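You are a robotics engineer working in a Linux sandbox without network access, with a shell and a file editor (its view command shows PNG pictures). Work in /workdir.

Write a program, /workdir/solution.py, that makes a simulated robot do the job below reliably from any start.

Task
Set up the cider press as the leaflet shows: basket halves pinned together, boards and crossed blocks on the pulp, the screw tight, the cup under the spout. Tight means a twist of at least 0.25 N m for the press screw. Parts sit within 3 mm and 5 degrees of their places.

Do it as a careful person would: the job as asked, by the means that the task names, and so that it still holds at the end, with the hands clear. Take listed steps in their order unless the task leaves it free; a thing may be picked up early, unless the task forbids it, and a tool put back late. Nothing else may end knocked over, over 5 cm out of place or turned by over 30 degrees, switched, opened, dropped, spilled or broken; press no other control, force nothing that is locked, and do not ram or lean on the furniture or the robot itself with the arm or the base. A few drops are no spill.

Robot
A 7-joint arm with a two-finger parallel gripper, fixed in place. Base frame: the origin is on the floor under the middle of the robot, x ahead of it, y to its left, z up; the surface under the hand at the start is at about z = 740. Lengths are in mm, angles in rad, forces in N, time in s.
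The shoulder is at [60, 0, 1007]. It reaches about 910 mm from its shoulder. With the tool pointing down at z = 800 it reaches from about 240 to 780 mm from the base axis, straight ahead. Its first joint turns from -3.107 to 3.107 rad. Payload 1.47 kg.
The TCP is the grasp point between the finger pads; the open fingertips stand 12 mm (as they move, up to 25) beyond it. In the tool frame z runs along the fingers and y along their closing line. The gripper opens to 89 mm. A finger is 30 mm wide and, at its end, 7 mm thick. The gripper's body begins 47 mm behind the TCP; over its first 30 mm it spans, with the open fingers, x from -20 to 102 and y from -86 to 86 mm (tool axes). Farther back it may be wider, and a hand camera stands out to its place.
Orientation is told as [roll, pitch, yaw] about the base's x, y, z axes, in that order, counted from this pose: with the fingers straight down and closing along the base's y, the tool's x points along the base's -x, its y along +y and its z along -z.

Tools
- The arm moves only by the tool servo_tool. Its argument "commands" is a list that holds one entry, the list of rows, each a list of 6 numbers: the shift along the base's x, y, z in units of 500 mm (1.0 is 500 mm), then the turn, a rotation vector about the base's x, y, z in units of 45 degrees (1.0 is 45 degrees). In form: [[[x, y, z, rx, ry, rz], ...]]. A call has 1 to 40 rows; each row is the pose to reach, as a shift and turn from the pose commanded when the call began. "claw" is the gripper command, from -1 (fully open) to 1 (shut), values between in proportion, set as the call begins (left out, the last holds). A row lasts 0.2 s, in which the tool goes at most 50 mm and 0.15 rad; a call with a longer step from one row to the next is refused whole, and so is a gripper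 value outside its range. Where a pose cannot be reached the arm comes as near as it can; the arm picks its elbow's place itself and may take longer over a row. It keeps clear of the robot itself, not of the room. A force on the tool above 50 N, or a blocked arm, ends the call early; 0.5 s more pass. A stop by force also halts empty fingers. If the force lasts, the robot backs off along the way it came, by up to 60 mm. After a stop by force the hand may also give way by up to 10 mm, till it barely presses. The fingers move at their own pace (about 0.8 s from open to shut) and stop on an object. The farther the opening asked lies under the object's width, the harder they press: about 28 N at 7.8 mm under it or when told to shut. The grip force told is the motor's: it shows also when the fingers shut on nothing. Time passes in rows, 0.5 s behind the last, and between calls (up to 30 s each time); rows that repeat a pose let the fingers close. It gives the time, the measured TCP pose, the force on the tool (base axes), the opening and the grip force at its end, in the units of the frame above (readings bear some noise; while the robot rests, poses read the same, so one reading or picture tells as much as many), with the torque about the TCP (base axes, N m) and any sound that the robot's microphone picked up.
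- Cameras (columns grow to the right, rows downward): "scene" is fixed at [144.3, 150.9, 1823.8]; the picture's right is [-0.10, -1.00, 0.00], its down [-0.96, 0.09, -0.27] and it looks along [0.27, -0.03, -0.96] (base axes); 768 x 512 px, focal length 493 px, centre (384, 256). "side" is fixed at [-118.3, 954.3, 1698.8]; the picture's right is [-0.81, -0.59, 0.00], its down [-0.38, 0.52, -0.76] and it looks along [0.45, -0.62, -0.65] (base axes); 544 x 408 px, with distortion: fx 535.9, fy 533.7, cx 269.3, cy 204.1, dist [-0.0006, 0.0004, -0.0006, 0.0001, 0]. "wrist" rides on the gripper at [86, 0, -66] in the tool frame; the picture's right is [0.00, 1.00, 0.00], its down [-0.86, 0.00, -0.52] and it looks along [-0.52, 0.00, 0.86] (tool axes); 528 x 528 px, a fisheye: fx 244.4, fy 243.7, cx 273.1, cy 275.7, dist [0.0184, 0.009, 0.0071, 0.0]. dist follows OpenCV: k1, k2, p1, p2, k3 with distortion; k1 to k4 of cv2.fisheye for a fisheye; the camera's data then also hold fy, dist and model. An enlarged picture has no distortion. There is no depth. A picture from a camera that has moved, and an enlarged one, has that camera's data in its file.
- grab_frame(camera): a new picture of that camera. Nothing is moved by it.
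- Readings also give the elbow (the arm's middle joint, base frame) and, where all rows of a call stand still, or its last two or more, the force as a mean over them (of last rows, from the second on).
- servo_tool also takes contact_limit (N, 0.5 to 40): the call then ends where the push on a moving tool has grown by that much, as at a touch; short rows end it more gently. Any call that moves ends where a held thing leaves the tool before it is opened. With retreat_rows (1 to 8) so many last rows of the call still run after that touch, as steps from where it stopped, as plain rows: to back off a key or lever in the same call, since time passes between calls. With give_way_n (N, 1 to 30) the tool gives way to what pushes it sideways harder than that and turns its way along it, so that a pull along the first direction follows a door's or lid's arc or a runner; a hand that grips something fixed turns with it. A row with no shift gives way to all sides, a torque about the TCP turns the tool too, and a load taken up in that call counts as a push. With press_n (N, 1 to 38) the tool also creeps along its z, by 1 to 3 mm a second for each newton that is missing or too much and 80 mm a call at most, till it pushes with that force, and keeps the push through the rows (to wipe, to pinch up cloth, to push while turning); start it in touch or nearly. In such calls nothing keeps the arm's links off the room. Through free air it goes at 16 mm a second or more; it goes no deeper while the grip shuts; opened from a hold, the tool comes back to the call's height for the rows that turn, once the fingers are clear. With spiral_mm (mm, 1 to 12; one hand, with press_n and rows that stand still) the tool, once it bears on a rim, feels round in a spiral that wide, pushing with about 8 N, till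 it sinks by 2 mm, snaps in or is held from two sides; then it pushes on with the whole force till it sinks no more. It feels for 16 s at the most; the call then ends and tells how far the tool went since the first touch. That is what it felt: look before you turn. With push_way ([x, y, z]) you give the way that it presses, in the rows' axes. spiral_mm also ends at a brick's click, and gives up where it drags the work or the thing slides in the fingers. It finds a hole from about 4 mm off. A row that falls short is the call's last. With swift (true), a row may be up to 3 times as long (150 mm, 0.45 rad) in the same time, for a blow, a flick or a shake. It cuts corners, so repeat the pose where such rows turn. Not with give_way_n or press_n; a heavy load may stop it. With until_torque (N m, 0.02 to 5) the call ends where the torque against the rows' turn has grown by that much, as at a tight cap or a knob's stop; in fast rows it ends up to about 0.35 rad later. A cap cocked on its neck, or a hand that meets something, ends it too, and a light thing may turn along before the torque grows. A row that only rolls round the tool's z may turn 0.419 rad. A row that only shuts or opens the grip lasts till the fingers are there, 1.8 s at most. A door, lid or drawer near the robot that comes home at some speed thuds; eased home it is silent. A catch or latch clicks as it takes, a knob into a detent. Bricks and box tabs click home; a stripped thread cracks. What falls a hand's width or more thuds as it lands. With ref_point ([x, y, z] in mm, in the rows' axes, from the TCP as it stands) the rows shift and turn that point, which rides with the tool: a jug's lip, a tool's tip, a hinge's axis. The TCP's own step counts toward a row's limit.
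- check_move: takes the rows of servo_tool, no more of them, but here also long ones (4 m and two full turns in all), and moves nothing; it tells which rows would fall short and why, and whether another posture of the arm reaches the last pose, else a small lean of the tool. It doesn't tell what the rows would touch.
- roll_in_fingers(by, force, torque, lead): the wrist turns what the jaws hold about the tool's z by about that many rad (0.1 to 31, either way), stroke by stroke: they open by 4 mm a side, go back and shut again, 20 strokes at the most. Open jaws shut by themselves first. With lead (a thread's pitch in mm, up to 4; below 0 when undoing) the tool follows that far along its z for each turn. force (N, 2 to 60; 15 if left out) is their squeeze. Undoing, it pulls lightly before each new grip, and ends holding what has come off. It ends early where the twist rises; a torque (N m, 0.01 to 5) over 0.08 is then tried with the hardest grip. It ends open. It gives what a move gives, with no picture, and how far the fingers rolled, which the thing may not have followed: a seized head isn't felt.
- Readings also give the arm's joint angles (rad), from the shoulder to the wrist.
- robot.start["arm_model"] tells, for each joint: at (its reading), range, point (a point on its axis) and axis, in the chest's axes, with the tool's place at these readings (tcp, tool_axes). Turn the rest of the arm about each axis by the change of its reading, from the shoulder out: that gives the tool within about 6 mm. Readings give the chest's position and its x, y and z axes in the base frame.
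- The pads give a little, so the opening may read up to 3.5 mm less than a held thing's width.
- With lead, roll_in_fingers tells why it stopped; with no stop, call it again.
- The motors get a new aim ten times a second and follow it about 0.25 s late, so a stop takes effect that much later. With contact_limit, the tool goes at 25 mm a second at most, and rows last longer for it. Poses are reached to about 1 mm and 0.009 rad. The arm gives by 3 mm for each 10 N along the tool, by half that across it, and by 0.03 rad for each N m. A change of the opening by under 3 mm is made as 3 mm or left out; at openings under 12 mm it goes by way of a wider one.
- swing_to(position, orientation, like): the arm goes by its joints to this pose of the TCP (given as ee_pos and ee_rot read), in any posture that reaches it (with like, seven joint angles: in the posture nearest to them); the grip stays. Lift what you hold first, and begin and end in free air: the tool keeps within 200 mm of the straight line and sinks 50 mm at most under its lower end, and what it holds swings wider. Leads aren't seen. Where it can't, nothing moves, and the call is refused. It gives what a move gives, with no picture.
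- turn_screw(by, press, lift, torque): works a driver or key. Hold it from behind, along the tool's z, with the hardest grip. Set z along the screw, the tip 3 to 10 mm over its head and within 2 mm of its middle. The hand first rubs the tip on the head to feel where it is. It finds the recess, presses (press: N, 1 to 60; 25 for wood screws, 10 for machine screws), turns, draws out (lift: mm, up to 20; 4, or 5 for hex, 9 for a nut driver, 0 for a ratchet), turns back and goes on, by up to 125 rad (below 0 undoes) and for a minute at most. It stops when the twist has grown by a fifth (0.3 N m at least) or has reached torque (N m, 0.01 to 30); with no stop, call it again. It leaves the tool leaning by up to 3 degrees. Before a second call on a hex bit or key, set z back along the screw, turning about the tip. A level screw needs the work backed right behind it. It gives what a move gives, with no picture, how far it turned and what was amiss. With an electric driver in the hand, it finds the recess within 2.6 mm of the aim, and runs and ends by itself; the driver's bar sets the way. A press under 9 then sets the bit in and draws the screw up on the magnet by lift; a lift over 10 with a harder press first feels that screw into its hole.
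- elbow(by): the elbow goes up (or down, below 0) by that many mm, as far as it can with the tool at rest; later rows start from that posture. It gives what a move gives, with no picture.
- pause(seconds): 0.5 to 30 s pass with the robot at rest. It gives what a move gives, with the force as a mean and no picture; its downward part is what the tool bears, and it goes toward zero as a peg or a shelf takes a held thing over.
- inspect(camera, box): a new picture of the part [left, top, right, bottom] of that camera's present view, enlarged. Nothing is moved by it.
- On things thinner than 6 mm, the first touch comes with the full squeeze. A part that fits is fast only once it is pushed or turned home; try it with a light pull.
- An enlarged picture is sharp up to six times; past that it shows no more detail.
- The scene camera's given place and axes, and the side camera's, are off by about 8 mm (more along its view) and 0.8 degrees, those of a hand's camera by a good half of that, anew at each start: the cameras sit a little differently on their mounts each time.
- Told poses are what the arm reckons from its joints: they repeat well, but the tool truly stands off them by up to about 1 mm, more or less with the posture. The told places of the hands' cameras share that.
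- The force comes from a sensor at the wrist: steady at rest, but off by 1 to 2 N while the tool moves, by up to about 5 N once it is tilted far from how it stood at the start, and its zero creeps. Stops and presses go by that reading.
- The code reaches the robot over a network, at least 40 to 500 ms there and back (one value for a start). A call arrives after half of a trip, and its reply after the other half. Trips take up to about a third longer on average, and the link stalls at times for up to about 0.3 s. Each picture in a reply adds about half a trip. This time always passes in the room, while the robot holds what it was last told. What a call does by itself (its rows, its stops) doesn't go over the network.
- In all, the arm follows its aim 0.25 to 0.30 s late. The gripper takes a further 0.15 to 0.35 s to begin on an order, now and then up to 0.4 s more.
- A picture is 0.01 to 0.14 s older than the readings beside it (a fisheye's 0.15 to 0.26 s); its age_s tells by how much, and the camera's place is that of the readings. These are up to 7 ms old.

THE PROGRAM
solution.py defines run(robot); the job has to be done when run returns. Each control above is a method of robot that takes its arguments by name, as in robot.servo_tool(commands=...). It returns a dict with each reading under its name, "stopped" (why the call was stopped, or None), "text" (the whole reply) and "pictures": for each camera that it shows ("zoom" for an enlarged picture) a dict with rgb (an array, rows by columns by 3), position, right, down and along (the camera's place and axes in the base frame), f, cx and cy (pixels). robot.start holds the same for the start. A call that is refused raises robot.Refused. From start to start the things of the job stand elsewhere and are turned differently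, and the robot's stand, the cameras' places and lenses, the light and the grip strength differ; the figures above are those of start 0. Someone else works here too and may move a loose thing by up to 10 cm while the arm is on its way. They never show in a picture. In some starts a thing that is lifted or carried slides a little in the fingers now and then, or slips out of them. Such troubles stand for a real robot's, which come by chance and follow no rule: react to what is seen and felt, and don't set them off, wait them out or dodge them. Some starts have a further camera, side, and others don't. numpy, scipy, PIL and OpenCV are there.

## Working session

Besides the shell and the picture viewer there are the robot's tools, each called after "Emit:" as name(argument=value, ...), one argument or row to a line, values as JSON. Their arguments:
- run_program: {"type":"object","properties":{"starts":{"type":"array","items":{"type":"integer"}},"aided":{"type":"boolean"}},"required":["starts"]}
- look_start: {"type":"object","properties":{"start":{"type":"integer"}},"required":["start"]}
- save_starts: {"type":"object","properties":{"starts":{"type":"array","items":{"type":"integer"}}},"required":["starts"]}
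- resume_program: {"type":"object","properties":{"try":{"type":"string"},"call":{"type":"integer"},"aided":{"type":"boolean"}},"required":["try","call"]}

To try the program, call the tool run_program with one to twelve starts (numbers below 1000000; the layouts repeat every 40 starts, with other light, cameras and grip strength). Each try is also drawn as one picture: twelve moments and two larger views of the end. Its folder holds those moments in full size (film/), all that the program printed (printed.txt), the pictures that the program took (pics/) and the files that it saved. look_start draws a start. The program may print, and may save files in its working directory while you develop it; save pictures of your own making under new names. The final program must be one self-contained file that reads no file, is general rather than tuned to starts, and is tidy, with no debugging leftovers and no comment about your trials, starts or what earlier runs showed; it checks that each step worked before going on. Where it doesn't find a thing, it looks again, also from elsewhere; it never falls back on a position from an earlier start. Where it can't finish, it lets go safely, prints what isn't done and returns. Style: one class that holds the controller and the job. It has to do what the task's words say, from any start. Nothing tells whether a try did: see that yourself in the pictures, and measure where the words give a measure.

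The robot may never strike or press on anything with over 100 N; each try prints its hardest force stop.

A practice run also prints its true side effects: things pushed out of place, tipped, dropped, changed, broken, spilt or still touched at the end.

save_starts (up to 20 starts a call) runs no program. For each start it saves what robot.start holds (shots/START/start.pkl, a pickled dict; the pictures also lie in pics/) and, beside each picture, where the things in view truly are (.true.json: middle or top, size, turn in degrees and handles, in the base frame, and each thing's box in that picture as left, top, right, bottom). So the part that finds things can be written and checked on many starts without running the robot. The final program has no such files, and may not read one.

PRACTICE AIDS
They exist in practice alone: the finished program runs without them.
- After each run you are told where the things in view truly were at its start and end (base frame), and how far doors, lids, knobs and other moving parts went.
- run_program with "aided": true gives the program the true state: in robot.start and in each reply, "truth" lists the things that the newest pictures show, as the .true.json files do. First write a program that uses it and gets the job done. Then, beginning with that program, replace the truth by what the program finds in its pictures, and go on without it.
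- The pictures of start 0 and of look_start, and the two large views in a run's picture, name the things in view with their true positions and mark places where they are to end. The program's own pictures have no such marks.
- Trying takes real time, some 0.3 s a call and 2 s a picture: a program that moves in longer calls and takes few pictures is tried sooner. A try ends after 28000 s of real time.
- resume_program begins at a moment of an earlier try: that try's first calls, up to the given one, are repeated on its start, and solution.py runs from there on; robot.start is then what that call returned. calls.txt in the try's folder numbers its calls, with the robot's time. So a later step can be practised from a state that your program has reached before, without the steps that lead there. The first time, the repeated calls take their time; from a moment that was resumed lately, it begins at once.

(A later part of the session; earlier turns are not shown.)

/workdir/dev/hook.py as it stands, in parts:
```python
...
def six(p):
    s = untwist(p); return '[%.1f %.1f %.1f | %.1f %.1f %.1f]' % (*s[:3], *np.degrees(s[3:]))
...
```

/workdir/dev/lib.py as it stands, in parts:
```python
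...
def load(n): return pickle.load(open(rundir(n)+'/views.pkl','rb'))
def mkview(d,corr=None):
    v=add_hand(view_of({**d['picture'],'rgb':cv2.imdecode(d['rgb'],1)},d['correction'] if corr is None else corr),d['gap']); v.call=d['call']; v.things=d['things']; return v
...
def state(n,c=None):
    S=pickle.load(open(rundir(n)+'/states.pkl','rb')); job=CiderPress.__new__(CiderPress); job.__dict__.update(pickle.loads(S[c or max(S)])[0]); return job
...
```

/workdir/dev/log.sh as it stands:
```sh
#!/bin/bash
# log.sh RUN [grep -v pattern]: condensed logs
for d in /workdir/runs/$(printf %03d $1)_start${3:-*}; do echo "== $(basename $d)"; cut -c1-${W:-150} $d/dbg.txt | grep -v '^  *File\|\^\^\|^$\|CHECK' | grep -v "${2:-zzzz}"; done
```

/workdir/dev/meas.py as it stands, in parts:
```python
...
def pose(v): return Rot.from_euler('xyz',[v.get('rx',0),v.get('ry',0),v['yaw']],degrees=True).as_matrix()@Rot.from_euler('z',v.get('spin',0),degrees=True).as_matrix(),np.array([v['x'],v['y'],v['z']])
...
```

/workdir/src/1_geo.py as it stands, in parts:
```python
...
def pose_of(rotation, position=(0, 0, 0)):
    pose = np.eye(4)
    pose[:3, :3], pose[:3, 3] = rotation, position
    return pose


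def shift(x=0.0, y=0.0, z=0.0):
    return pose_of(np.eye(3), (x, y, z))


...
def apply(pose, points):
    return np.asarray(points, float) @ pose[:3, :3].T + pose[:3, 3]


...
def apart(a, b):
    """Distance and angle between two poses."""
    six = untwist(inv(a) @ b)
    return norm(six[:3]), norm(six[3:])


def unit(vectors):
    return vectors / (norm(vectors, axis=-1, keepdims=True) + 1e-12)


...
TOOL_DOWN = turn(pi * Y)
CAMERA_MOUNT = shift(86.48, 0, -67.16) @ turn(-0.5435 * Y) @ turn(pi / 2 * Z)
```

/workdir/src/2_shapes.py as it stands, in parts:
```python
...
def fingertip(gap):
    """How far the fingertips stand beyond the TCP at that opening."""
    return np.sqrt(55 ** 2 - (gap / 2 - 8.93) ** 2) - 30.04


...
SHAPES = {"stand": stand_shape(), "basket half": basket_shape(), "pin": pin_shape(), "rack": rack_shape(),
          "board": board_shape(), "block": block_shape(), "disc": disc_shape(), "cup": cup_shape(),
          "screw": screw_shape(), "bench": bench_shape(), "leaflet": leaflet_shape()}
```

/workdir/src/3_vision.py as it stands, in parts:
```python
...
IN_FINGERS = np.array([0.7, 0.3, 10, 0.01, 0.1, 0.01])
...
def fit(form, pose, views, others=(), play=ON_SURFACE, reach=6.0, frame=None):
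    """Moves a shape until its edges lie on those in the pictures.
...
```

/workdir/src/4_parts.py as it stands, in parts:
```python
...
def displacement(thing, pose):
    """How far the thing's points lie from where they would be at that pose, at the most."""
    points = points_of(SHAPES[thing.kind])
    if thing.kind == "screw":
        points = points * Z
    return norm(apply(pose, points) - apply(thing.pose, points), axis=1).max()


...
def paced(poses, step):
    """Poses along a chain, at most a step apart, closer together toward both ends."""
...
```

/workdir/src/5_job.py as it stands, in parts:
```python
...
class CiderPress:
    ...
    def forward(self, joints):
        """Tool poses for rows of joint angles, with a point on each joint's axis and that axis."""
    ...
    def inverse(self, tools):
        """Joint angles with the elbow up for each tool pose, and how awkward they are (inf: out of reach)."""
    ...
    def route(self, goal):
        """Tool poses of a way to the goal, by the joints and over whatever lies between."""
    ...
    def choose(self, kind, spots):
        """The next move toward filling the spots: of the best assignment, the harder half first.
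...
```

```bash
cd /workdir; W=125 dev/log.sh 26 'track\|held\|bias\|half 0\|cand\|joints\|doubt\|review\|press\|bench\|stand\|missing \[\]\|eyes\|stop\|route\|calib\|pull\|drawn' | sed 's/stopped in row//' | cut -c1-115
```

```text
== 026_start52
 55 grip basket half [36.3 -56.3 113.1 | 37.2 12.5 -138.8] 24 1.87 to [0.2 0.0 84.0 | 0.0 0.0 180.0] 
 66    ERR -0.81 2.89
 73    short 3.8 [ 0.2 -1.8 -0.9] E(0.8 0.3 -0.1) z87.8
 77    tipped [3.3 -1.6 4.1 | 0.1 0.1 -0.1]
 78    short 5.8 [-0.5 -1.5  0.2] E(1.1 0.0 -0.7) z89.8
 82    tipped [5.1 0.5 1.6 | 0.2 -0.9 -0.2]
 83    short 2.4 [-0.1 -3.7  4.8] E(1.1 0.2 0.3) z86.4
 91 grip basket half [62.8 -23.1 111.9 | 14.1 10.3 -107.0] 24 1.46 to [0.2 0.0 84.0 | 0.0 0.0 180.0] NUDGE 3.1
105    short -0.0 [ 0.   0.1 -0.1] E(0.7 0.1 -0.1) z84.0
111 grip basket half [66.8 -4.9 113.1 | 23.5 23.5 -87.8] 24 1.28 to [-0.2 0.0 84.0 | 0.0 0.0 0.0] 
122    ERR 2.59 -1.52
129    short 0.0 [ 1.5  0.4 -1.9] E(-0.8 -1.3 -0.9) z84.1
137 grip basket half [66.8 -0.0 108.9 | 0.0 -0.0 90.0] 24 1.0 to [-0.2 0.0 84.0 | 0.0 0.0 0.0] NUDGE 2.2
151    short -0.1 [-0.3  0.1 -1.3] E(-0.1 -0.8 -0.1) z83.9
157 grip pin [-0.0 -8.4 44.0 | 15.7 15.7 -89.0] 22 2.04 to [0.0 -83.0 182.0 | 0.0 0.0 90.0] 
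181    short -0.4 [-0.4 -0.1  2.4] E(0.5 -0.6 -0.4) z181.6
187 grip pin [-0.0 -8.4 44.0 | 15.7 15.7 -89.0] 22 1.74 to [0.0 -83.0 182.0 | 0.0 0.0 90.0] 
201    short 0.3 [-0.4  0.2  1.6] E(0.3 0.7 0.3) z182.3
207 grip pin [-0.0 0.0 40.3 | 0.0 -0.0 0.0] 36 1.64 to [0.0 83.0 182.0 | 0.0 0.0 90.0] 
231    short -0.2 [-1.2  1.2  2.6] E(0.1 0.1 -0.2) z181.8
239 grip pin [0.0 3.8 42.6 | -7.9 7.9 89.8] 22 1.64 to [0.0 83.0 182.0 | 0.0 0.0 90.0] 
253    short -0.2 [-0.5  0.1  0. ] E(0.9 -0.6 -0.2) z181.8
259 END time 443.5 real 478 cpu 26
== 026_start63
 38 grip block [0.0 0.0 27.4 | -0.0 -0.0 -90.0] 32 2.64 to [480.0 260.0 740.0 | 0.0 0.0 -45.0] 
 45 SETBACK the block is not where it was
 69 grip basket half [65.7 -13.8 116.7 | -25.2 34.5 69.2] 24 5.41 to [258.1 800.0 740.0 | 0.0 0.0 180.0] 
 88    short -0.2 [-0.8 -0.9  1.1] E(0.7 -0.2 0.1) z-0.2
 91 grip basket half [62.8 -23.1 111.9 | 14.1 10.3 -107.0] 24 1.38 to [0.2 0.0 84.0 | 0.0 0.0 180.0] 
102    ERR 1.57 2.55
109    short 5.2 [ 0.4 -1.9 -1.2] E(1.3 0.6 -0.8) z89.2
113    tipped [1.8 -0.6 2.4 | 0.6 -0.1 0.2]
114    short 3.6 [-0.3 -4.9  3.4] E(0.8 1.3 -0.9) z87.7
118    tipped [5.4 1.1 -0.8 | 0.4 -0.8 -0.3]
119    short 2.2 [-4.  -4.   1.8] E(1.8 1.4 -0.7) z86.2
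125 grip basket half [66.8 4.9 113.1 | -23.5 23.5 87.8] 24 1.28 to [-0.2 0.0 84.0 | 0.0 0.0 0.0] 
136    ERR -2.5 1.65
143    short 7.6 [-0.1 -0.2 -1.6] E(1.0 -1.0 -0.1) z91.6
147    tipped [2.6 0.5 -0.0 | 0.1 -0.6 -0.1]
148    short -0.2 [-1.  -0.9 -0.6] E(1.4 -0.8 0.2) z83.8
154 grip basket half [66.8 -0.0 108.9 | 0.0 -0.0 90.0] 24 1.0 to [-0.2 0.0 84.0 | 0.0 0.0 0.0] NUDGE 1.9
170    short 0.3 [-0.3 -0.1 -0.4] E(0.6 -0.4 0.3) z84.3
176 grip pin [-0.0 -3.8 42.6 | 7.9 7.9 -89.8] 22 1.46 to [0.0 -83.0 182.0 | 0.0 0.0 90.0] 
199    short -0.4 [-0.4 -0.3  0.9] E(0.7 -0.3 -0.3) z181.7
205 grip pin [-0.0 -3.8 42.6 | 7.9 7.9 -89.8] 22 1.7 to [0.0 -83.0 182.0 | 0.0 0.0 90.0] 
219    short 0.6 [-0.4 -0.8  3.2] E(0.7 0.3 -0.4) z182.6
225 grip pin [-0.0 -3.8 42.6 | 7.9 7.9 -89.8] 22 1.39 to [0.0 83.0 182.0 | 0.0 0.0 90.0] 
248    short -0.8 [-0.3 -0.8  3.6] E(0.8 -0.9 -0.8) z181.2
254 grip pin [-0.0 -3.8 42.6 | 7.9 7.9 -89.8] 22 1.62 to [0.0 83.0 182.0 | 0.0 0.0 90.0] 
268    short 0.0 [-0.1 -1.   2.7] E(0.9 0.3 0.0) z182.0
274 END time 484.1 real 511 cpu 36
== 026_start71
 40 grip basket half [66.8 -0.0 108.9 | 0.0 -0.0 90.0] 24 0.74 to [-0.2 0.0 84.0 | 0.0 0.0 0.0] 
 57    ERR -2.28 1.95
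 64    short 7.9 [ 0.1 -0.3  0.1] E(0.4 -0.6 -0.4) z91.9
 68    tipped [1.2 -0.1 0.4 | 0.1 -0.2 0.0]
 69    short 0.3 [-0.5 -0.2 -0.2] E(0.7 0.2 0.5) z84.3
 75 grip basket half [66.8 -0.0 108.9 | 0.0 -0.0 90.0] 24 0.74 to [0.2 0.0 84.0 | 0.0 0.0 180.0] 
 86    ERR -1.09 -2.8
 93    short 8.2 [-0.2  0.1 -1.7] E(1.2 0.9 -0.3) z92.2
 97    tipped [0.3 -0.3 0.2 | -0.3 -0.4 -0.2]
 98    short 0.6 [2.1 1.8 0.6] E(0.4 0.8 -0.2) z84.6
104 grip basket half [66.8 0.0 108.9 | -0.0 -0.0 -90.0] 24 1.0 to [0.2 0.0 84.0 | 0.0 0.0 180.0] NUDGE 2.5
118    short 0.3 [-0.1 -0.3  2.4] E(0.1 0.1 0.2) z84.3
126 grip pin [-19.4 0.0 44.1 | -61.6 0.0 169.1] 36 5.46 to [0.0 83.0 182.0 | 0.0 0.0 90.0] 
152    short 0.1 [ 0.1 -0.1  1. ] E(0.9 0.7 0.1) z40.1
158 grip pin [0.0 8.4 44.0 | -15.7 -15.7 -89.0] 18 5.23 to [0.0 83.0 182.0 | 0.0 0.0 90.0] 
168 SETBACK the fingers met something on their way to the pin
173 grip pin [0.0 13.6 44.5 | -23.5 -23.5 -87.8] 22 6.02 to [0.0 83.0 182.0 | 0.0 0.0 90.0] 
200    short 0.5 [-1.5 -1.4  4.1] E(-1.8 1.0 -0.5) z182.5
206 grip pin [0.0 3.8 42.6 | -7.9 -7.9 -89.8] 22 1.91 to [0.0 -83.0 182.0 | 0.0 0.0 90.0] 
226    short 27.7 [0.1 0.2 0.1] E(-2.8 0.1 -0.4) z209.7
232    short 27.1 [ 0.4 -0.3  1.9] E(-3.7 0.3 0.1) z209.1
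241    short 0.5 [ 0.8 -1.3  2. ] E(-3.9 0.2 -1.5) z182.5
247 SETBACK the pin is not in its place
256 grip pin [0.0 0.0 40.4 | -0.0 -0.0 -90.0] 22 1.5 to [0.0 83.0 182.0 | 0.0 0.0 90.0] 
270    short -0.0 [ 0.1 -0.3  1.3] E(-0.6 0.1 0.0) z182.0
276 grip pin [0.0 0.0 40.4 | -0.0 -0.0 -90.0] 22 1.5 to [0.0 -83.0 182.0 | 0.0 0.0 90.0] 
296    short -0.0 [-1.3  0.1  2.2] E(-0.7 0.7 -0.0) z182.0
304 END time 528.0 real 568 cpu 29
== 026_start72
 41 grip basket half [62.8 -23.1 111.9 | 14.1 10.3 -107.0] 24 1.2 to [-0.2 0.0 84.0 | 0.0 0.0 0.0] 
 52    ERR -2.06 2.18
 59    short 7.5 [-0.1 -0.2 -1.3] E(0.2 0.0 -0.4) z91.5
 63    tipped [0.0 0.0 -0.8 | -0.0 0.0 -0.0]
 64    short 0.1 [ 2.1 -2.   0.6] E(0.2 0.3 -0.6) z84.1
 70 grip basket half [66.8 0.0 108.9 | -0.0 -0.0 -90.0] 24 1.0 to [-0.2 0.0 84.0 | 0.0 0.0 0.0] NUDGE 2.9
 84    short 0.0 [0.1 0.1 0.1] E(0.6 -0.3 -0.2) z84.0
 90 grip basket half [66.8 0.0 108.9 | -0.0 -0.0 -90.0] 24 0.74 to [0.2 0.0 84.0 | 0.0 0.0 180.0] 
101    ERR 2.96 -0.5
108    short 5.5 [ 1.2  0.1 -1.7] E(0.5 1.7 0.3) z89.5
112    tipped [-0.2 -0.1 0.7 | 0.0 -0.0 0.0]
113    short 2.4 [ 5.   0.9 -0.3] E(0.9 0.8 0.4) z86.4
121 grip basket half [66.8 -0.0 108.9 | 0.0 -0.0 90.0] 24 1.0 to [0.2 0.0 84.0 | 0.0 0.0 180.0] NUDGE 2.1
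135    short 0.1 [ 0.1  0.3 -0.7] E(0.5 -0.2 0.1) z84.0
143 grip pin [-0.0 0.0 40.3 | 0.0 -0.0 0.0] 36 1.64 to [0.0 -83.0 182.0 | 0.0 0.0 90.0] 
169    short -0.6 [-0.4  0.4  2.9] E(0.5 0.9 -0.6) z181.4
175 grip pin [0.0 0.0 40.4 | -0.0 -0.0 -90.0] 22 1.04 to [0.0 83.0 182.0 | 0.0 0.0 90.0] 
198    short -0.2 [0.3 1.1 0.7] E(-0.4 0.4 -0.2) z181.8
204 grip pin [-0.0 -0.0 40.4 | 0.0 -0.0 90.0] 22 1.5 to [0.0 -83.0 182.0 | 0.0 0.0 90.0] 
218    short 0.3 [0.4 0.3 1.2] E(-0.7 0.3 0.3) z182.3
224 END time 411.8 real 444 cpu 29
```

```bash
cd /workdir; W=150 dev/log.sh 26 'cand\|joints\|bench\|missing \[\]\|route\|calib\|pull\|drawn' 71 | sed 's/stopped in row//; s/the force on the tool changed b//' | awk '$1>=126 && $1<=256' | cut -c1-135
```

```text
126    press 0.8 329 [-0.3 -0.4 -0.0 | -0.0 0.0 -0.0]
126    review basket half 0.91 272 [-0.0 0.0 0.0 | -0.0 -0.0 0.0] E(-0.2 1.0 0.0) z84.0
126    review basket half 0.87 434 [0.1 0.4 0.0 | -0.0 0.0 0.3] E(-0.0 0.7 0.0) z84.0
126 grip pin [-19.4 0.0 44.1 | -61.6 0.0 169.1] 36 5.46 to [0.0 83.0 182.0 | 0.0 0.0 90.0] 
131    doubt pin 0.97 0.0 107 [0.0 0.4 0.2 | -0.0 0.0 0.3] E(-0.1 0.7 -0.0) z40.0
135    track pin 0.82 0.3 123 [0.1 -0.2 0.0 | -0.0 -0.0 0.5]
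137    track pin 0.93 0.18 95 [-0.2 0.2 0.0 | -0.0 0.0 -1.2]
140    track pin 0.95 0.45 42 [0.1 0.1 -0.0 | 0.0 0.0 0.4]
140    bias 25.8 [0.7 0.0 -0.8 | 0.0 0.0 -0.0] E(0.5 0.1 -0.0) z40.0 
143    HARD hardest press of base, trunk or arm so far: 36 N  8: the arm was blocked; the commanded pose is now the measured one
143    stop  8: the arm was blocked; the command of 13 [49.1 -5.7 -51.5 | 1.1 -1.5 1.6] [ 0.7 -0.2 -1.1]
143 SETBACK the arm was stopped on its way
147    held 0.96 0.39 42 [0.4 0.0 -0.2 | -0.0 -0.6 -0.0] 25.8 T(0.7 -0.0 0.2) M(-0.1 0.0 -0.3) tilt 0/1
149    held 0.95 0.32 42 [0.4 0.0 -0.2 | -0.0 -0.6 -0.0] 25.8 T(0.7 -0.0 0.2) M(-0.1 0.0 -0.4) tilt 0/1
151    stop  7: y of 7 [-0.1 -0.0 -1.0 | 0.0 0.0 -0.1] [ 0.1 -0.1  1. ]
152    held 0.93 0.49 42 [-0.1 0.0 -0.1 | 0.0 0.2 -0.0] 25.8 T(0.4 0.5 0.5) M(0.1 0.0 -0.0) tilt 0/0
152    short 0.1 [ 0.1 -0.1  1. ] E(0.9 0.7 0.1) z40.1
157    press 0.73 329 [-0.6 -0.8 0.0 | -0.0 0.0 0.1]
158    press 0.8 329 [-0.3 -0.3 -0.0 | -0.0 0.0 -0.0]
158    review basket half 0.89 271 [0.0 0.0 0.0 | -0.0 -0.0 -0.0] E(-0.3 1.0 0.0) z84.0
158    review basket half 0.85 436 [-0.0 -0.0 0.0 | -0.0 -0.0 -0.0] E(-0.1 0.6 0.0) z84.0
158 grip pin [0.0 8.4 44.0 | -15.7 -15.7 -89.0] 18 5.23 to [0.0 83.0 182.0 | 0.0 0.0 90.0] 
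165    track pin 0.98 0.0 123 [0.1 -1.4 0.0 | 0.0 -0.0 0.4]
167    track pin 0.99 0.0 123 [-0.3 -0.2 0.0 | 0.0 -0.0 0.3]
168    stop  8: y of 8 [0.8 0.7 -3.8 | -0.0 0.0 0.3] [0.4 0.  0.1]
168 SETBACK the fingers met something on their way to the pin
172    press 0.72 331 [-0.6 -1.0 0.0 | -0.0 0.0 0.2]
173    press 0.82 332 [-0.4 0.1 -0.0 | -0.0 0.0 -0.0]
173    review basket half 0.89 272 [-0.0 -0.0 0.0 | -0.0 -0.0 0.0] E(-0.3 1.0 0.0) z84.0
173    review basket half 0.85 436 [-0.1 0.0 -0.0 | -0.0 -0.0 0.0] E(-0.1 0.6 0.0) z84.0
173 grip pin [0.0 13.6 44.5 | -23.5 -23.5 -87.8] 22 6.02 to [0.0 83.0 182.0 | 0.0 0.0 90.0] 
180    doubt screw 0.67 0.19 148 [1.2 -8.8 -0.1 | 0.0 0.0 -2.8] E(2.4 3.5 -0.5) z0.0
182    track pin 0.98 0.03 110 [1.1 -0.9 0.0 | -0.0 -0.0 -0.8]
184    track pin 1.0 0.0 131 [-0.4 0.1 0.0 | -0.0 -0.0 0.4]
187    track pin 0.96 0.0 121 [0.4 -0.6 -0.0 | -0.0 -0.0 0.9]
187    bias 12.2 [-0.4 0.0 -0.2 | 0.1 1.4 -0.1] E(-2.0 0.8 0.0) z40.0 
190    held 0.97 0.0 144 [0.3 -0.0 -0.1 | 0.1 -0.9 0.1] 12.2 T(0.3 -0.5 0.1) M(-0.4 -0.1 0.0) tilt 1/1
191    press 0.82 201 [0.4 0.3 0.0 | 0.0 0.0 -0.2]
193    held 0.98 0.0 144 [0.7 -0.0 -0.2 | 0.1 -2.0 0.1] 12.2 T(0.5 -0.2 -0.2) M(-0.9 -0.1 0.1) tilt 0/2
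194    half 0.86 0.93 176 [-0.67 -0.31  0.  ]
194    half 0.83 0.95 141 [-0.54 -0.02  0.  ]
194    eyes [  0.96 -11.77   0.  ] [-0.01 12.29  0.  ]
200    held 0.9 0.0 144 [-0.7 0.0 0.1 | -0.1 2.3 0.2] 12.2 T(-0.2 0.1 -0.4) M(0.2 0.0 -0.1) tilt 2/2
200    short 0.5 [-1.5 -1.4  4.1] E(-1.8 1.0 -0.5) z182.5
205    press 0.73 332 [-0.4 -1.3 0.0 | -0.0 0.0 0.2]
206    press 0.8 331 [-0.2 -0.2 -0.0 | -0.0 0.0 -0.0]
206    review basket half 0.86 403 [0.4 -0.8 0.0 | 0.0 0.0 1.1] E(0.2 0.6 0.0) z84.0
206    review pin 0.64 132 [-0.2 1.5 -0.0 | 0.0 -0.0 -1.0] E(-0.2 0.1 0.0) z182.0
206 grip pin [0.0 3.8 42.6 | -7.9 -7.9 -89.8] 22 1.91 to [0.0 -83.0 182.0 | 0.0 0.0 90.0] 
211    track pin 1.0 0.46 114 [1.1 -0.8 0.0 | 0.0 -0.0 -0.4]
213    track pin 0.99 0.53 127 [0.3 0.1 0.0 | 0.0 -0.0 0.9]
216    track pin 1.0 0.94 103 [0.3 -0.7 -0.0 | 0.0 -0.0 -0.4]
216    bias 12.2 [1.1 0.0 0.1 | 0.0 -2.8 -0.0] E(-1.0 -0.1 -0.0) z40.0 
219    held 0.98 0.23 115 [0.6 -0.1 0.2 | 0.0 -1.8 -0.1] 12.2 T(-0.1 0.9 -0.8) M(-0.7 -0.1 0.3) tilt 1/2
220    press 0.85 201 [0.1 -0.4 0.0 | -0.0 0.0 -0.0]
222    held 0.98 0.35 120 [0.7 -0.0 0.3 | -0.0 -1.9 0.0] 12.2 T(0.5 0.5 -0.5) M(-1.4 -0.1 0.6) tilt 2/2
223    half 0.83 0.88 143 [-0.45 -0.49  0.  ]
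223    half 0.8 0.8 153 [-0.54 -0.32  0.  ]
223    eyes [  0.95 -11.76   0.  ] [0.86 9.86 0.  ]
225    stop  12:  of 40 [12.7 0.1 -5.3 | -0.2 -12.9 -0.1] [0.1 0.2 0.1]
226    held 1.0 0.4 114 [0.2 -0.0 0.1 | 0.0 -0.4 -0.0] 12.2 T(0.1 0.1 -0.6) M(-1.5 -0.1 0.7) tilt 10/14
226    short 27.7 [0.1 0.2 0.1] E(-2.8 0.1 -0.4) z209.7
228    held 1.0 0.61 114 [0.6 -0.0 0.4 | -0.0 -1.5 -0.0] 12.2 T(0.2 0.3 0.1) M(-2.0 -0.1 0.9) tilt 4/2
229    half 0.85 0.86 146 [-0.21 -0.22  0.  ]
229    half 0.87 0.76 137 [-0.32 -0.01  0.  ]
229    eyes [ -0.27 -10.57   0.  ] [-0.31 11.03  0.  ]
231    stop  13:  of 40 [12.7 0.2 -4.3 | -0.1 -12.4 0.0] [ 0.4 -0.3  1.9]
232    held 0.99 0.36 114 [0.1 0.1 -0.1 | 0.0 -0.0 -0.1] 12.2 T(0.6 0.2 0.0) M(-1.9 -0.1 0.8) tilt 8/14
232    short 27.1 [ 0.4 -0.3  1.9] E(-3.7 0.3 0.1) z209.1
234    held 0.98 0.63 114 [0.9 0.0 0.3 | -0.0 -2.4 -0.1] 12.2 T(-0.3 0.1 -0.8) M(-2.9 -0.1 1.2) tilt 5/3
235    half 0.82 0.91 143 [-0.56 -0.39  0.  ]
235    half 0.78 0.79 134 [-1.   -0.27  0.  ]
235    eyes [  0.17 -11.15   0.  ] [ 0.26 10.12  0.  ]
241    held 0.97 0.76 116 [0.4 -0.0 0.4 | 0.0 -0.9 0.0] 12.2 T(-0.0 0.2 -0.2) M(-3.2 -0.1 1.6) tilt 8/1
241    short 0.5 [ 0.8 -1.3  2. ] E(-3.9 0.2 -1.5) z182.5
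246    press 0.79 328 [1.3 -1.3 0.0 | -0.0 -0.0 -0.2]
247    press 0.81 327 [-0.1 -0.4 -0.0 | -0.0 0.0 -0.0]
247    review basket half 0.88 231 [1.9 -1.3 0.0 | -0.0 -0.0 1.8] E(-0.2 0.2 0.0) z84.0
247    review pin 0.38 135 [0.4 0.8 -0.0 | 0.0 0.0 0.1] E(-5.1 -0.2 0.0) z182.0
247 SETBACK the pin is not in its place
255    press 0.77 327 [-0.4 -1.4 0.0 | -0.0 0.0 0.1]
256    press 0.8 324 [-0.2 -0.5 -0.0 | -0.0 0.0 -0.0]
256    review pin 0.67 130 [-0.1 0.3 -0.0 | -0.0 0.0 3.0] E(0.1 0.2 0.0) z182.0
256 grip pin [0.0 0.0 40.4 | -0.0 -0.0 -90.0] 22 1.5 to [0.0 83.0 182.0 | 0.0 0.0 90.0] 
```

```bash
cd /workdir; grep -n "^IN_FINGERS\|^AT_JOINT\|^ON_SURFACE\|^ANYHOW" src/*.py; grep -n "^def fit" -A36 src/3_vision.py; grep -n "^def solve" -A12 src/3_vision.py; ls runs/*/views.pkl | wc -l; grep -n "^ *14[0-4]" runs/026_start71/calls.txt | cut -c1-200
```

```text
src/3_vision.py:4:ON_SURFACE = np.array([30, 30, 0.02, 5e-5, 5e-5, 0.5])
src/3_vision.py:5:AT_JOINT = np.array([5, 5, 0.02, 5e-5, 5e-5, 0.003])
src/3_vision.py:6:IN_FINGERS = np.array([0.7, 0.3, 10, 0.01, 0.1, 0.01])
src/3_vision.py:7:ANYHOW = np.array([30, 30, 30, 0.3, 0.3, 0.3])
164:def fit(form, pose, views, others=(), play=ON_SURFACE, reach=6.0, frame=None):
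165-    """Moves a shape until its edges lie on those in the pictures.
166-
167-    play tells how freely it may shift along and turn about the axes of frame (level and through
168-    its middle, if not given). The result's quality, from 0 to 1, tells how well edges and colours match.
169-    """
170-    others = list(others)
171-    if frame is None:
172-        frame = shift(*apply(pose, form.edges[:, :3].mean(axis=0)))
173-    start, drift = inv(frame) @ pose, np.zeros(6)
174-    for stage, width in enumerate((1.6 * reach, max(reach / 3, 1.5), max(reach / 6, 1.5), 1.2, 1.0)):
175-        if stage < 2:
176-            seen = [(view, visible_edges(view, form, pose, others)) for view in views]
177-            seen = [(view, edges) for view, edges in seen if len(edges)]
178-            if sum(len(edges) for _, edges in seen) < 16:
179-                return Record(pose=pose, quality=0.0, edges=0.0, colour=0.0, alone=0.0, count=0)
180-        scans = [scan(view, edges, pose, width) for view, edges in seen]
181-        if stage == 0:
182-            drift += best_twist(scans, frame, play, reach)
183-        else:
184-            offsets, weights = np.hstack([nearest_edges(s) for s in scans])
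185-            rows = np.vstack([leverage(s, frame) for s in scans])
186-            tolerance = scans[0].offsets[-1] / 3
187-            drift += solve(rows, offsets, weights, play, drift, tolerance)
188-        pose = frame @ twist(drift) @ start
189-    edges = np.mean(weights * (np.abs(offsets) < 1.7 * tolerance))
190-    colour, alone = colour_match(form, pose, views, others)
191-    return Record(pose=pose, quality=edges * (0.7 + 0.3 * colour), edges=edges, colour=colour, alone=alone,
192-                  count=len(weights))
193-
194-
195-def colour_match(form, pose, views, others):
196-    """How well a shape has its colours, and how free of wood it is round about, each from 0 to 1."""
197-    placed, matches = moved(pose, form), []
198-    for view in views:
199-        skin = placed.skin[in_picture(view, project(view, placed.skin[:, :3]))]
200-        skin = skin[~hidden(skin[:, :3], view.pose[:3, 3], placed.solids + view.hand + others)]
133:def solve(rows, offsets, weights, play, drift, tolerance):
134-    """Robust least squares; play holds each unknown near zero, counted from the drift so far."""
135-    step = np.zeros(len(play))
136-    for _ in range(6):
137-        trust = weights / (1 + ((offsets - rows @ step) / tolerance) ** 2)
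138-        step = np.linalg.solve(rows.T @ (rows * trust[:, None]) + np.diag(1 / play ** 2),
139-                               rows.T @ (trust * offsets) - drift / play ** 2)
140-    return step
141-
142-
143-def best_twist(scans, frame, play, reach):
144-    """Tries many twists for the best match of edges, then ever closer ones around the best."""
145-    rows = [leverage(s, frame) for s in scans]
57
140:140 232.8 s inspect
141:141 236.3 s servo_tool
142:142 245.2 s servo_tool
143:143 248.0 s servo_tool
144:144 249.8 s servo_tool
```

```bash
cd /workdir; export OMP_NUM_THREADS=1; cat > dev/heldeval.py <<'EOF1'
import sys; sys.path.insert(0,'/workdir/dev'); from lib import *
import os
def sequences():
    for f in sorted(glob.glob('/workdir/runs/0*/views.pkl')):
        n=int(f.split('/')[-2][:3])
        if n<20 or n==22: continue
        V=pickle.load(open(f,'rb')); seq=None
        for i,d in enumerate(V):
            h=[(k,p) for k,p,held in d['things'] if held]
            if not h or not d['truth']:
                if seq and len(seq['views'])>1: yield seq
                seq=None; continue
            k,p=h[0]
            if seq is None: seq=dict(run=f.split('/')[-2],kind=k,views=[V[i-1]],first=p,tool=None)
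            if d['picture']['f']>300:
                seq['views'].append(d)
                if seq['tool'] is None: seq['first']=p; seq['tool']=1
if __name__=='__main__':
    S=[s for s in sequences() if s['tool']]
    for s in S:
        for d in s['views']: d['things']=[t for t in d['things'] if t[2]]; d['truth']=[o for o in d['truth'] if NAMES.get(o['name'])==s['kind']]
    pickle.dump(S,open('/workdir/dev/held.pkl','wb')); print(Counter(s['kind'] for s in S),sum(len(s['views']) for s in S))
EOF1
python3 dev/heldeval.py; cat > /tmp/a.py <<'EOF1'
import sys; sys.path.insert(0,'/workdir/dev'); from lib import *
S=pickle.load(open('/workdir/dev/held.pkl','rb'))
def fih(kind,view,tool,gap,pose,play):
    closing = tool[:3, 1]; across = unit(np.cross(closing, Z))
    frame = pose_of(np.c_[across, closing, np.cross(across, closing)], apply(tool, [0, 0, fingertip(gap) - 7]))
    return fit(SHAPES[kind], pose, [view], (), play, 6, frame)
SCH={'none':None,'old':(1,0,1),'seen':(1,1,1),'seen.3':(.3,1,1),'seen.1':(.1,1,1),'nobias.3':(.3,1,0),'nobias1':(1,1,0)}
R={}
for s in S:
    k=s['kind']
    if k not in sys.argv[1].split(','): continue
    vs=[mkview(d) for d in s['views']]; tools=[v.told@inv(CAMERA_MOUNT) for v in vs]
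    h0=inv(tools[1])@s['first']
    def true(d,tool,h):
        if not d['truth']: return None
        c=apply(tool@h,MID[k]); o=min(d['truth'],key=lambda o:norm(o['centre']-c)); return apply(inv(tool),o['centre'])
    T=[true(d,t,h0) for d,t in zip(s['views'],tools)]
    if any(t is None for t in T): continue
    for name,sc in SCH.items():
        h=h0.copy(); base=IN_FINGERS*([1,1,1,3,1,2] if k=='basket half' else 1)
        if sc:
            play=base*[1,1,1,1,sc[0],1]; p=tools[0]@h0; f=fih(k,vs[0],tools[0],s['views'][0]['gap'],p,play).pose
            bias=inv(f)@p if sc[2] and apart(f,p)[1]<.06 else np.eye(4)
        for v,t,d,tr in list(zip(vs,tools,s['views'],T))[1:]:
            if sc:
                p=t@h; f=fih(k,v,t,d['gap'],p@inv(bias) if sc[1] else p,play)
                if f.quality>.35 and displacement(Record(kind=k,pose=p),f.pose@bias)>1: h=inv(t)@f.pose@bias
            R.setdefault((k,name),[]).append([*(apply(h,MID[k])-tr),norm(tr-T[0])])
for (k,name),r in R.items():
    r=np.array(r); e=norm(r[:,:3],axis=1); m=r[:,3]>2.5
    print(f'{k:12s}{name:9s} n{len(r)} mean',r[:,:3].mean(axis=0),'sd',r[:,:3].std(axis=0),'e50/90/max',np.percentile(e,[50,90,100]),'moved',m.sum(),np.percentile(e[m],[50,100]) if m.any() else '')
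EOF1
(python3 /tmp/a.py pin,board,cup > /tmp/p1.txt & python3 /tmp/a.py "basket half,block,disc,screw" > /tmp/p2.txt; wait); cat /tmp/p1.txt /tmp/p2.txt
```

```text
Counter({'block': 89, 'pin': 72, 'basket half': 67, 'board': 54, 'screw': 25, 'disc': 21, 'cup': 15}) 1687
pin         none      n331 mean [-0.77  0.22  0.31] sd [1.09 0.66 0.94] e50/90/max [1.1  2.77 5.7 ] moved 10 [4.05 5.7 ]
pin         old       n331 mean [-0.97  0.22  0.59] sd [1.28 0.66 0.9 ] e50/90/max [1.33 3.19 7.97] moved 10 [1.73 7.97]
pin         seen      n331 mean [-0.5   0.23  0.31] sd [0.87 0.66 0.7 ] e50/90/max [1.08 2.22 4.06] moved 10 [1.55 3.28]
pin         seen.3    n331 mean [-0.77  0.23  0.4 ] sd [1.04 0.66 0.8 ] e50/90/max [1.12 2.55 5.42] moved 10 [2.11 3.7 ]
pin         seen.1    n331 mean [-0.79  0.23  0.36] sd [1.09 0.66 0.8 ] e50/90/max [1.14 2.59 5.65] moved 10 [2.23 3.7 ]
pin         nobias.3  n331 mean [-0.72  0.24  0.39] sd [1.06 0.67 0.85] e50/90/max [1.13 2.77 5.42] moved 10 [2.12 3.7 ]
pin         nobias1   n331 mean [-0.39  0.23  0.26] sd [0.9  0.66 0.77] e50/90/max [1.14 2.13 4.59] moved 10 [1.38 3.12]
board       none      n171 mean [ 0.08 -0.19 -0.23] sd [0.76 0.46 1.14] e50/90/max [0.75 1.33 7.87] moved 6 [6.45 7.87]
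board       old       n171 mean [ 0.05 -0.19 -0.04] sd [0.66 0.46 0.33] e50/90/max [0.8  1.27 1.75] moved 6 [1.18 1.75]
board       seen      n171 mean [ 0.04 -0.19 -0.03] sd [0.65 0.46 0.32] e50/90/max [0.8  1.25 1.75] moved 6 [1.11 1.75]
board       seen.3    n171 mean [ 0.02 -0.19 -0.01] sd [0.64 0.46 0.32] e50/90/max [0.79 1.26 1.79] moved 6 [1.09 1.79]
board       seen.1    n171 mean [ 0.04 -0.19 -0.02] sd [0.64 0.46 0.28] e50/90/max [0.75 1.27 1.75] moved 6 [1.08 1.75]
board       nobias.3  n171 mean [ 0.02 -0.19 -0.02] sd [0.65 0.46 0.3 ] e50/90/max [0.77 1.27 1.88] moved 6 [1.   1.88]
board       nobias1   n171 mean [ 0.   -0.19  0.01] sd [0.64 0.46 0.32] e50/90/max [0.76 1.26 1.84] moved 6 [1.09 1.84]
cup         none      n45 mean [-0.28 -0.21 -1.36] sd [1.59 1.22 4.82] e50/90/max [ 1.22  5.66 21.6 ] moved 7 [14.38 21.6 ]
cup         old       n45 mean [-0.24 -0.22 -0.59] sd [1.46 1.22 4.34] e50/90/max [ 1.16  6.23 21.6 ] moved 7 [ 2.87 21.6 ]
cup         seen      n45 mean [-0.21 -0.24 -0.89] sd [1.37 1.22 4.1 ] e50/90/max [ 1.16  4.05 21.6 ] moved 7 [ 2.95 21.6 ]
cup         seen.3    n45 mean [-0.16 -0.24 -1.1 ] sd [1.33 1.22 4.45] e50/90/max [ 1.18  4.36 21.6 ] moved 7 [12.16 21.6 ]
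cup         seen.1    n45 mean [-0.2  -0.23 -0.91] sd [1.41 1.22 4.07] e50/90/max [ 1.18  3.99 21.6 ] moved 7 [ 2.89 21.6 ]
cup         nobias.3  n45 mean [-0.27 -0.23 -0.42] sd [1.2  1.22 3.18] e50/90/max [ 1.05  2.85 21.6 ] moved 7 [ 0.66 21.6 ]
cup         nobias1   n45 mean [-0.2  -0.23 -0.87] sd [0.96 1.22 4.14] e50/90/max [ 1.08  3.22 21.6 ] moved 7 [ 2.9 21.6]
basket half none      n350 mean [-0.72 -0.72 -0.62] sd [1.56 2.22 2.11] e50/90/max [ 1.54  7.42 10.47] moved 80 [ 6.98 10.47]
basket half old       n350 mean [-0.35 -0.16  0.36] sd [2.58 1.43 1.26] e50/90/max [ 1.32  2.8  23.35] moved 80 [ 1.58 23.35]
basket half seen      n350 mean [-0.17 -0.14  0.5 ] sd [1.05 0.8  1.09] e50/90/max [1.21 2.16 9.81] moved 80 [1.67 9.81]
basket half seen.3    n350 mean [-0.18 -0.08  0.49] sd [1.08 0.79 1.12] e50/90/max [1.22 1.87 9.77] moved 80 [1.61 9.77]
basket half seen.1    n350 mean [-0.13 -0.18  0.23] sd [1.1  0.91 0.99] e50/90/max [1.27 2.36 6.17] moved 80 [1.75 6.17]
basket half nobias.3  n350 mean [ 0.19 -0.06 -0.36] sd [0.87 0.62 0.85] e50/90/max [1.18 1.8  6.5 ] moved 80 [1.51 6.5 ]
basket half nobias1   n350 mean [ 0.22 -0.19 -0.42] sd [0.86 0.75 0.97] e50/90/max [1.24 2.07 6.61] moved 80 [1.54 6.61]
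block       none      n312 mean [ 0.02 -0.06 -0.1 ] sd [0.69 0.55 0.8 ] e50/90/max [0.9  1.73 3.43] moved 12 [3.02 3.43]
block       old       n312 mean [-0.1  -0.07  0.06] sd [0.81 0.55 0.72] e50/90/max [0.92 1.77 4.41] moved 12 [0.85 1.8 ]
block       seen      n312 mean [-0.11 -0.07  0.08] sd [0.8  0.55 0.63] e50/90/max [0.9  1.7  4.29] moved 12 [0.87 1.8 ]
block       seen.3    n312 mean [-0.05 -0.07  0.05] sd [0.7  0.55 0.59] e50/90/max [0.89 1.56 3.2 ] moved 12 [0.67 1.8 ]
block       seen.1    n312 mean [-0.04 -0.07  0.11] sd [0.69 0.55 0.55] e50/90/max [0.84 1.58 3.2 ] moved 12 [0.67 1.8 ]
block       nobias.3  n312 mean [-0.08 -0.07  0.13] sd [0.7  0.55 0.58] e50/90/max [0.89 1.62 3.2 ] moved 12 [0.76 1.8 ]
block       nobias1   n312 mean [-0.12 -0.06  0.1 ] sd [0.8  0.55 0.62] e50/90/max [0.92 1.7  4.29] moved 12 [0.86 1.8 ]
disc        none      n62 mean [ 0.3  -0.11 -0.38] sd [0.71 0.58 1.65] e50/90/max [0.96 1.74 7.79] moved 3 [7.58 7.79]
disc        old       n62 mean [ 0.57 -0.12 -0.37] sd [0.66 0.57 0.48] e50/90/max [1.11 1.66 2.92] moved 3 [1.27 1.3 ]
disc        seen      n62 mean [ 0.53 -0.12 -0.32] sd [0.65 0.57 0.44] e50/90/max [1.02 1.63 2.79] moved 3 [1.16 1.18]
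disc        seen.3    n62 mean [ 0.52 -0.12 -0.3 ] sd [0.67 0.57 0.43] e50/90/max [1.05 1.58 2.79] moved 3 [1.19 1.2 ]
disc        seen.1    n62 mean [ 0.43 -0.12 -0.18] sd [0.69 0.58 0.45] e50/90/max [0.93 1.56 2.87] moved 3 [1.14 1.16]
disc        nobias.3  n62 mean [ 0.34 -0.13  0.  ] sd [0.66 0.57 0.32] e50/90/max [0.83 1.4  2.24] moved 3 [0.83 1.05]
disc        nobias1   n62 mean [ 0.39 -0.13 -0.05] sd [0.64 0.57 0.31] e50/90/max [0.84 1.45 2.24] moved 3 [0.84 1.04]
screw       none      n73 mean [-0.34 -0.08 -0.09] sd [0.73 0.66 0.81] e50/90/max [1.18 1.91 2.48] moved 7 [1.57 2.21]
screw       old       n73 mean [-0.37 -0.15  0.63] sd [0.74 0.65 2.59] e50/90/max [ 1.22  2.31 11.5 ] moved 7 [1.19 1.77]
screw       seen      n73 mean [-0.29 -0.1   0.2 ] sd [0.67 0.66 1.25] e50/90/max [1.17 2.18 4.94] moved 7 [1.19 1.77]
screw       seen.3    n73 mean [-0.34 -0.1   0.04] sd [0.71 0.63 0.91] e50/90/max [1.17 2.02 2.49] moved 7 [1.57 1.77]
screw       seen.1    n73 mean [-0.35 -0.07  0.02] sd [0.73 0.59 0.94] e50/90/max [1.18 2.11 2.5 ] moved 7 [1.57 2.21]
screw       nobias.3  n73 mean [-0.37 -0.07  0.05] sd [0.67 0.59 0.93] e50/90/max [1.13 2.02 2.94] moved 7 [1.19 1.77]
screw       nobias1   n73 mean [-0.43 -0.11  0.19] sd [0.7  0.6  1.22] e50/90/max [1.18 2.34 4.76] moved 7 [1.19 1.77]
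```

```bash
cd /workdir; ls runs/026_start71/film | tr '\n' ' '; export OMP_NUM_THREADS=1; cat > /tmp/a.py <<'EOF1'
import sys; sys.path.insert(0,'/workdir/dev'); from lib import *
job=state('26_71',126); print('joints',job.joints)
spots=[s for s in job.steps[1][1]]
p=job.choose('pin',spots); print(six(p.grip.tool@TOOL_DOWN))
t=p.thing; job.tool=shift(z=60)@t.pose@p.grip.tool; job.joints=job.inverse([job.tool])[0][0]; job.held=t; t.in_hand=inv(p.grip.tool); job.gap=26
goal=shift(*p.ways[0])@p.target@p.grip.tool
tools,room=job.route(goal); P=paced(tools,35); print(len(P)); J,s=job.inverse(P)
T,ax,_=job.forward(J)
for k in range(0,len(P),4): print(k,np.rint(P[k][:3,3]),P[k][:3,2],J[k],'elbow',np.rint(ax[k,3]),'wrist',np.rint(ax[k,5]))
EOF1
python3 /tmp/a.py; grep -n "joints" runs/026_start71/dbg.txt | head
```

```text
00_0s.png 01_31s.png 02_58s.png 03_91s.png 04_119s.png 05_153s.png 06_184s.png 07_236s.png 08_300s.png 09_370s.png 10_445s.png 11_528s.png joints [ 0.21 -0.64  0.11  2.47  0.12  0.77 -0.1 ]
[-19.4 0.0 44.1 | -61.6 0.0 169.1]
52
0 [279. -35. 896.] [ 0.01 -0.64 -0.76] [ 0.47 -0.64  0.    2.89 -0.64  1.31  2.34] elbow [ -58.  -60. 1273.] wrist [ 222.   83. 1118.]
4 [279. -35. 946.] [ 0.01 -0.64 -0.77] [ 0.5  -0.74  0.    2.8  -0.61  1.47  2.25] elbow [ -79.  -76. 1259.] wrist [ 218.   86. 1165.]
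8 [ 279.  -35. 1008.] [ 0.01 -0.64 -0.77] [ 0.53 -0.79  0.    2.66 -0.6   1.65  2.16] elbow [ -88.  -87. 1250.] wrist [ 214.   91. 1224.]
12 [ 278.  -35. 1090.] [ 0.01 -0.64 -0.77] [ 0.57 -0.79  0.    2.43 -0.61  1.85  2.06] elbow [ -84.  -92. 1251.] wrist [ 209.   95. 1302.]
16 [ 281.  -17. 1078.] [-0.08 -0.54 -0.84] [ 0.48 -0.71  0.    2.38 -0.47  1.82  1.65] elbow [ -74.  -71. 1263.] wrist [ 234.   91. 1308.]
20 [ 290.    7. 1067.] [-0.18 -0.4  -0.9 ] [ 0.38 -0.62  0.    2.31 -0.31  1.78  1.15] elbow [ -59.  -48. 1275.] wrist [ 265.   82. 1313.]
24 [ 310.   34. 1060.] [-0.25 -0.2  -0.95] [ 0.27 -0.52  0.    2.23 -0.13  1.73  0.58] elbow [ -36.  -26. 1287.] wrist [ 301.   66. 1317.]
28 [ 342.   58. 1059.] [-0.28  0.02 -0.96] [ 0.15 -0.41  0.    2.15  0.06  1.69 -0.01] elbow [  -8.  -10. 1296.] wrist [ 339.   41. 1317.]
32 [ 383.   71. 1064.] [-0.25  0.24 -0.94] [ 0.03 -0.31  0.    2.07  0.25  1.64 -0.59] elbow [  21.   -1. 1302.] wrist [ 372.    9. 1314.]
36 [ 427.   73. 1071.] [-0.19  0.42 -0.89] [-0.07 -0.22  0.    2.    0.41  1.6  -1.09] elbow [  49.    1. 1304.] wrist [ 399.  -25. 1309.]
40 [ 466.   65. 1080.] [-0.1   0.54 -0.83] [-0.16 -0.14  0.    1.94  0.55  1.56 -1.51] elbow [  71.   -2. 1304.] wrist [ 418.  -57. 1303.]
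44 [ 497.   52. 1088.] [-0.02  0.62 -0.78] [-0.22 -0.08  0.    1.89  0.65  1.54 -1.82] elbow [  88.   -6. 1303.] wrist [ 430.  -84. 1297.]
48 [ 505.   48. 1054.] [ 0.    0.64 -0.77] [-0.23 -0.06  0.    1.97  0.68  1.45 -1.96] elbow [  95.   -8. 1302.] wrist [ 434.  -88. 1261.]
67:128    joints [-0.87 -0.29  0.87  0.04  0.51 -0.19 -0.5 ]
```

```bash
cd /workdir; grep -h "joints" runs/02[3-6]*/dbg.txt | wc -l; grep "joints" runs/02[3-6]*/dbg.txt | sed 's/runs.//; s/.dbg.txt//; s/\[/ /; s/\]//' | awk '{a=$6<0?-$6:$6; if (a>1.0) print}' | cut -c1-100 | head -20; grep "HARD" runs/02[3-6]*/dbg.txt | cut -c1-170; grep -c "swing refused" runs/02[3-6]*/dbg.txt | grep -v ":0"
```

```text
75
025_start47: 95    joints   0.64  0.39 -1.15  0.12  1.45 -0.58 -0.55
runs/025_start63/dbg.txt:605    HARD hardest press of base, trunk or arm so far: 36 N stopped in row 8: the arm was blocked (forearm on something outside); the commanded 
runs/026_start71/dbg.txt:143    HARD hardest press of base, trunk or arm so far: 36 N stopped in row 8: the arm was blocked; the commanded pose is now the measured one
runs/024_start14/dbg.txt:1
runs/025_start52/dbg.txt:2
```

```bash
cd /workdir; awk '$1>=585 && $1<=612' runs/025_start63/dbg.txt | cut -c1-190; sed -n 603,606p runs/025_start63/calls.txt; python3 - <<'EOF1'
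import pickle,numpy as np
st=pickle.load(open('/workdir/shots/31/start.pkl','rb')); print(np.round(st['arm_model']['range'],2).tolist())
EOF1
```

```text
585    track disc 0.89 0.87 199 [-0.1 -0.4 -0.0 | -0.0 -0.0 0.0]
585    bias 30.8 [0.4 -0.0 -0.6 | -0.0 -0.2 0.0] E(0.7 0.2 -0.0) z-0.0 
588    held 0.92 0.8 197 [0.3 -0.0 -0.8 | -0.1 0.7 0.0] 30.8 T(-0.3 0.4 -0.3) M(0.6 -0.0 -0.8) tilt 0/1
589    press 0.82 211 [-0.4 0.4 -0.0 | -0.0 0.0 0.2]
591    held 0.9 0.76 198 [0.1 -0.0 -0.2 | -0.0 0.1 0.0] 30.8 T(-0.4 0.3 -0.2) M(0.7 -0.0 -1.0) tilt 0/0
593    held 0.89 0.75 198 [-0.1 -0.0 -0.0 | 0.0 0.5 0.0] 30.8 T(-0.6 0.3 0.0) M(0.6 -0.0 -0.9) tilt 0/0
593    short 0.8 [-0.6 -0.2  0.3] E(1.6 -0.1 0.8) z225.8
598    press 0.73 274 [-0.4 -1.2 0.0 | -0.0 0.0 0.3]
599    press 0.79 268 [0.0 -0.3 0.0 | -0.0 0.0 0.0]
599    review pin 0.57 130 [0.1 -0.1 0.0 | -0.0 0.0 6.7] E(1.0 0.8 0.0) z182.0
599    review block 0.0 0 [0.0 0.0 0.0 | -0.0 0.0 0.0] E(0.9 0.1 0.0) z185.0
599    review block 0.0 0 [0.0 -0.0 0.0 | 0.0 -0.0 0.0] E(0.8 0.1 0.0) z185.0
599    review disc 0.82 174 [-0.3 -0.2 -0.0 | -0.0 0.0 0.0] E(1.4 -0.3 0.0) z225.0
599 CHECKPOINT
599 grip screw [-12.3 -3.8 72.0 | 13.6 -89.2 13.6] 25 6.72 to [583.4 256.6 746.1 | -89.2 21.9 95.9] 
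604    track screw 0.79 1.0 166 [-2.1 -0.3 1.1 | -0.2 1.0 17.3]
605    HARD hardest press of base, trunk or arm so far: 36 N stopped in row 8: the arm was blocked (forearm on something outside); the commanded pose is now the measured one
605    stop stopped in row 8: the arm was blocked (forearm on  of 10 [2.4 9.8 -8.3 | 5.1 -0.1 -1.1] [-0.4 -0.3  0.2]
605 SETBACK the fingers met something on their way to the screw
607 missing []
607    route 1210.0 300 -41 80
610    joints [-0.7  -0.04  0.66  0.    0.19  0.01 -0.14]
611    press 0.74 267 [-0.5 -0.9 0.0 | -0.0 -0.0 0.3]
612    press 0.79 270 [-0.2 0.1 0.0 | -0.0 0.0 0.0]
612    review pin 0.59 132 [0.6 -0.1 -0.0 | 0.0 -0.0 -3.3] E(1.4 0.3 0.0) z182.0
612    review block 0.0 0 [0.0 0.0 0.0 | -0.0 0.0 0.0] E(0.9 0.1 0.0) z185.0
612    review block 0.0 0 [0.0 -0.0 0.0 | 0.0 -0.0 0.0] E(0.8 0.1 0.0) z185.0
612    review disc 0.85 174 [-0.4 0.4 0.0 | -0.0 -0.0 0.0] E(0.9 -0.1 0.0) z225.0
612 CHECKPOINT
612 grip screw [-12.9 -0.0 72.0 | 0.1 -90.0 0.1] 25 6.68 to [583.5 256.5 746.1 | -89.3 36.9 108.8] 
603 1024.9 s servo_tool
604 1025.0 s inspect
605 1029.9 s servo_tool
606 1032.3 s servo_tool
[[-3.05, 3.05], [-2.02, 2.06], [-3.05, 3.05], [-0.05, 3.16], [-3.05, 3.05], [-1.66, 3.11], [-3.05, 3.05]]
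```

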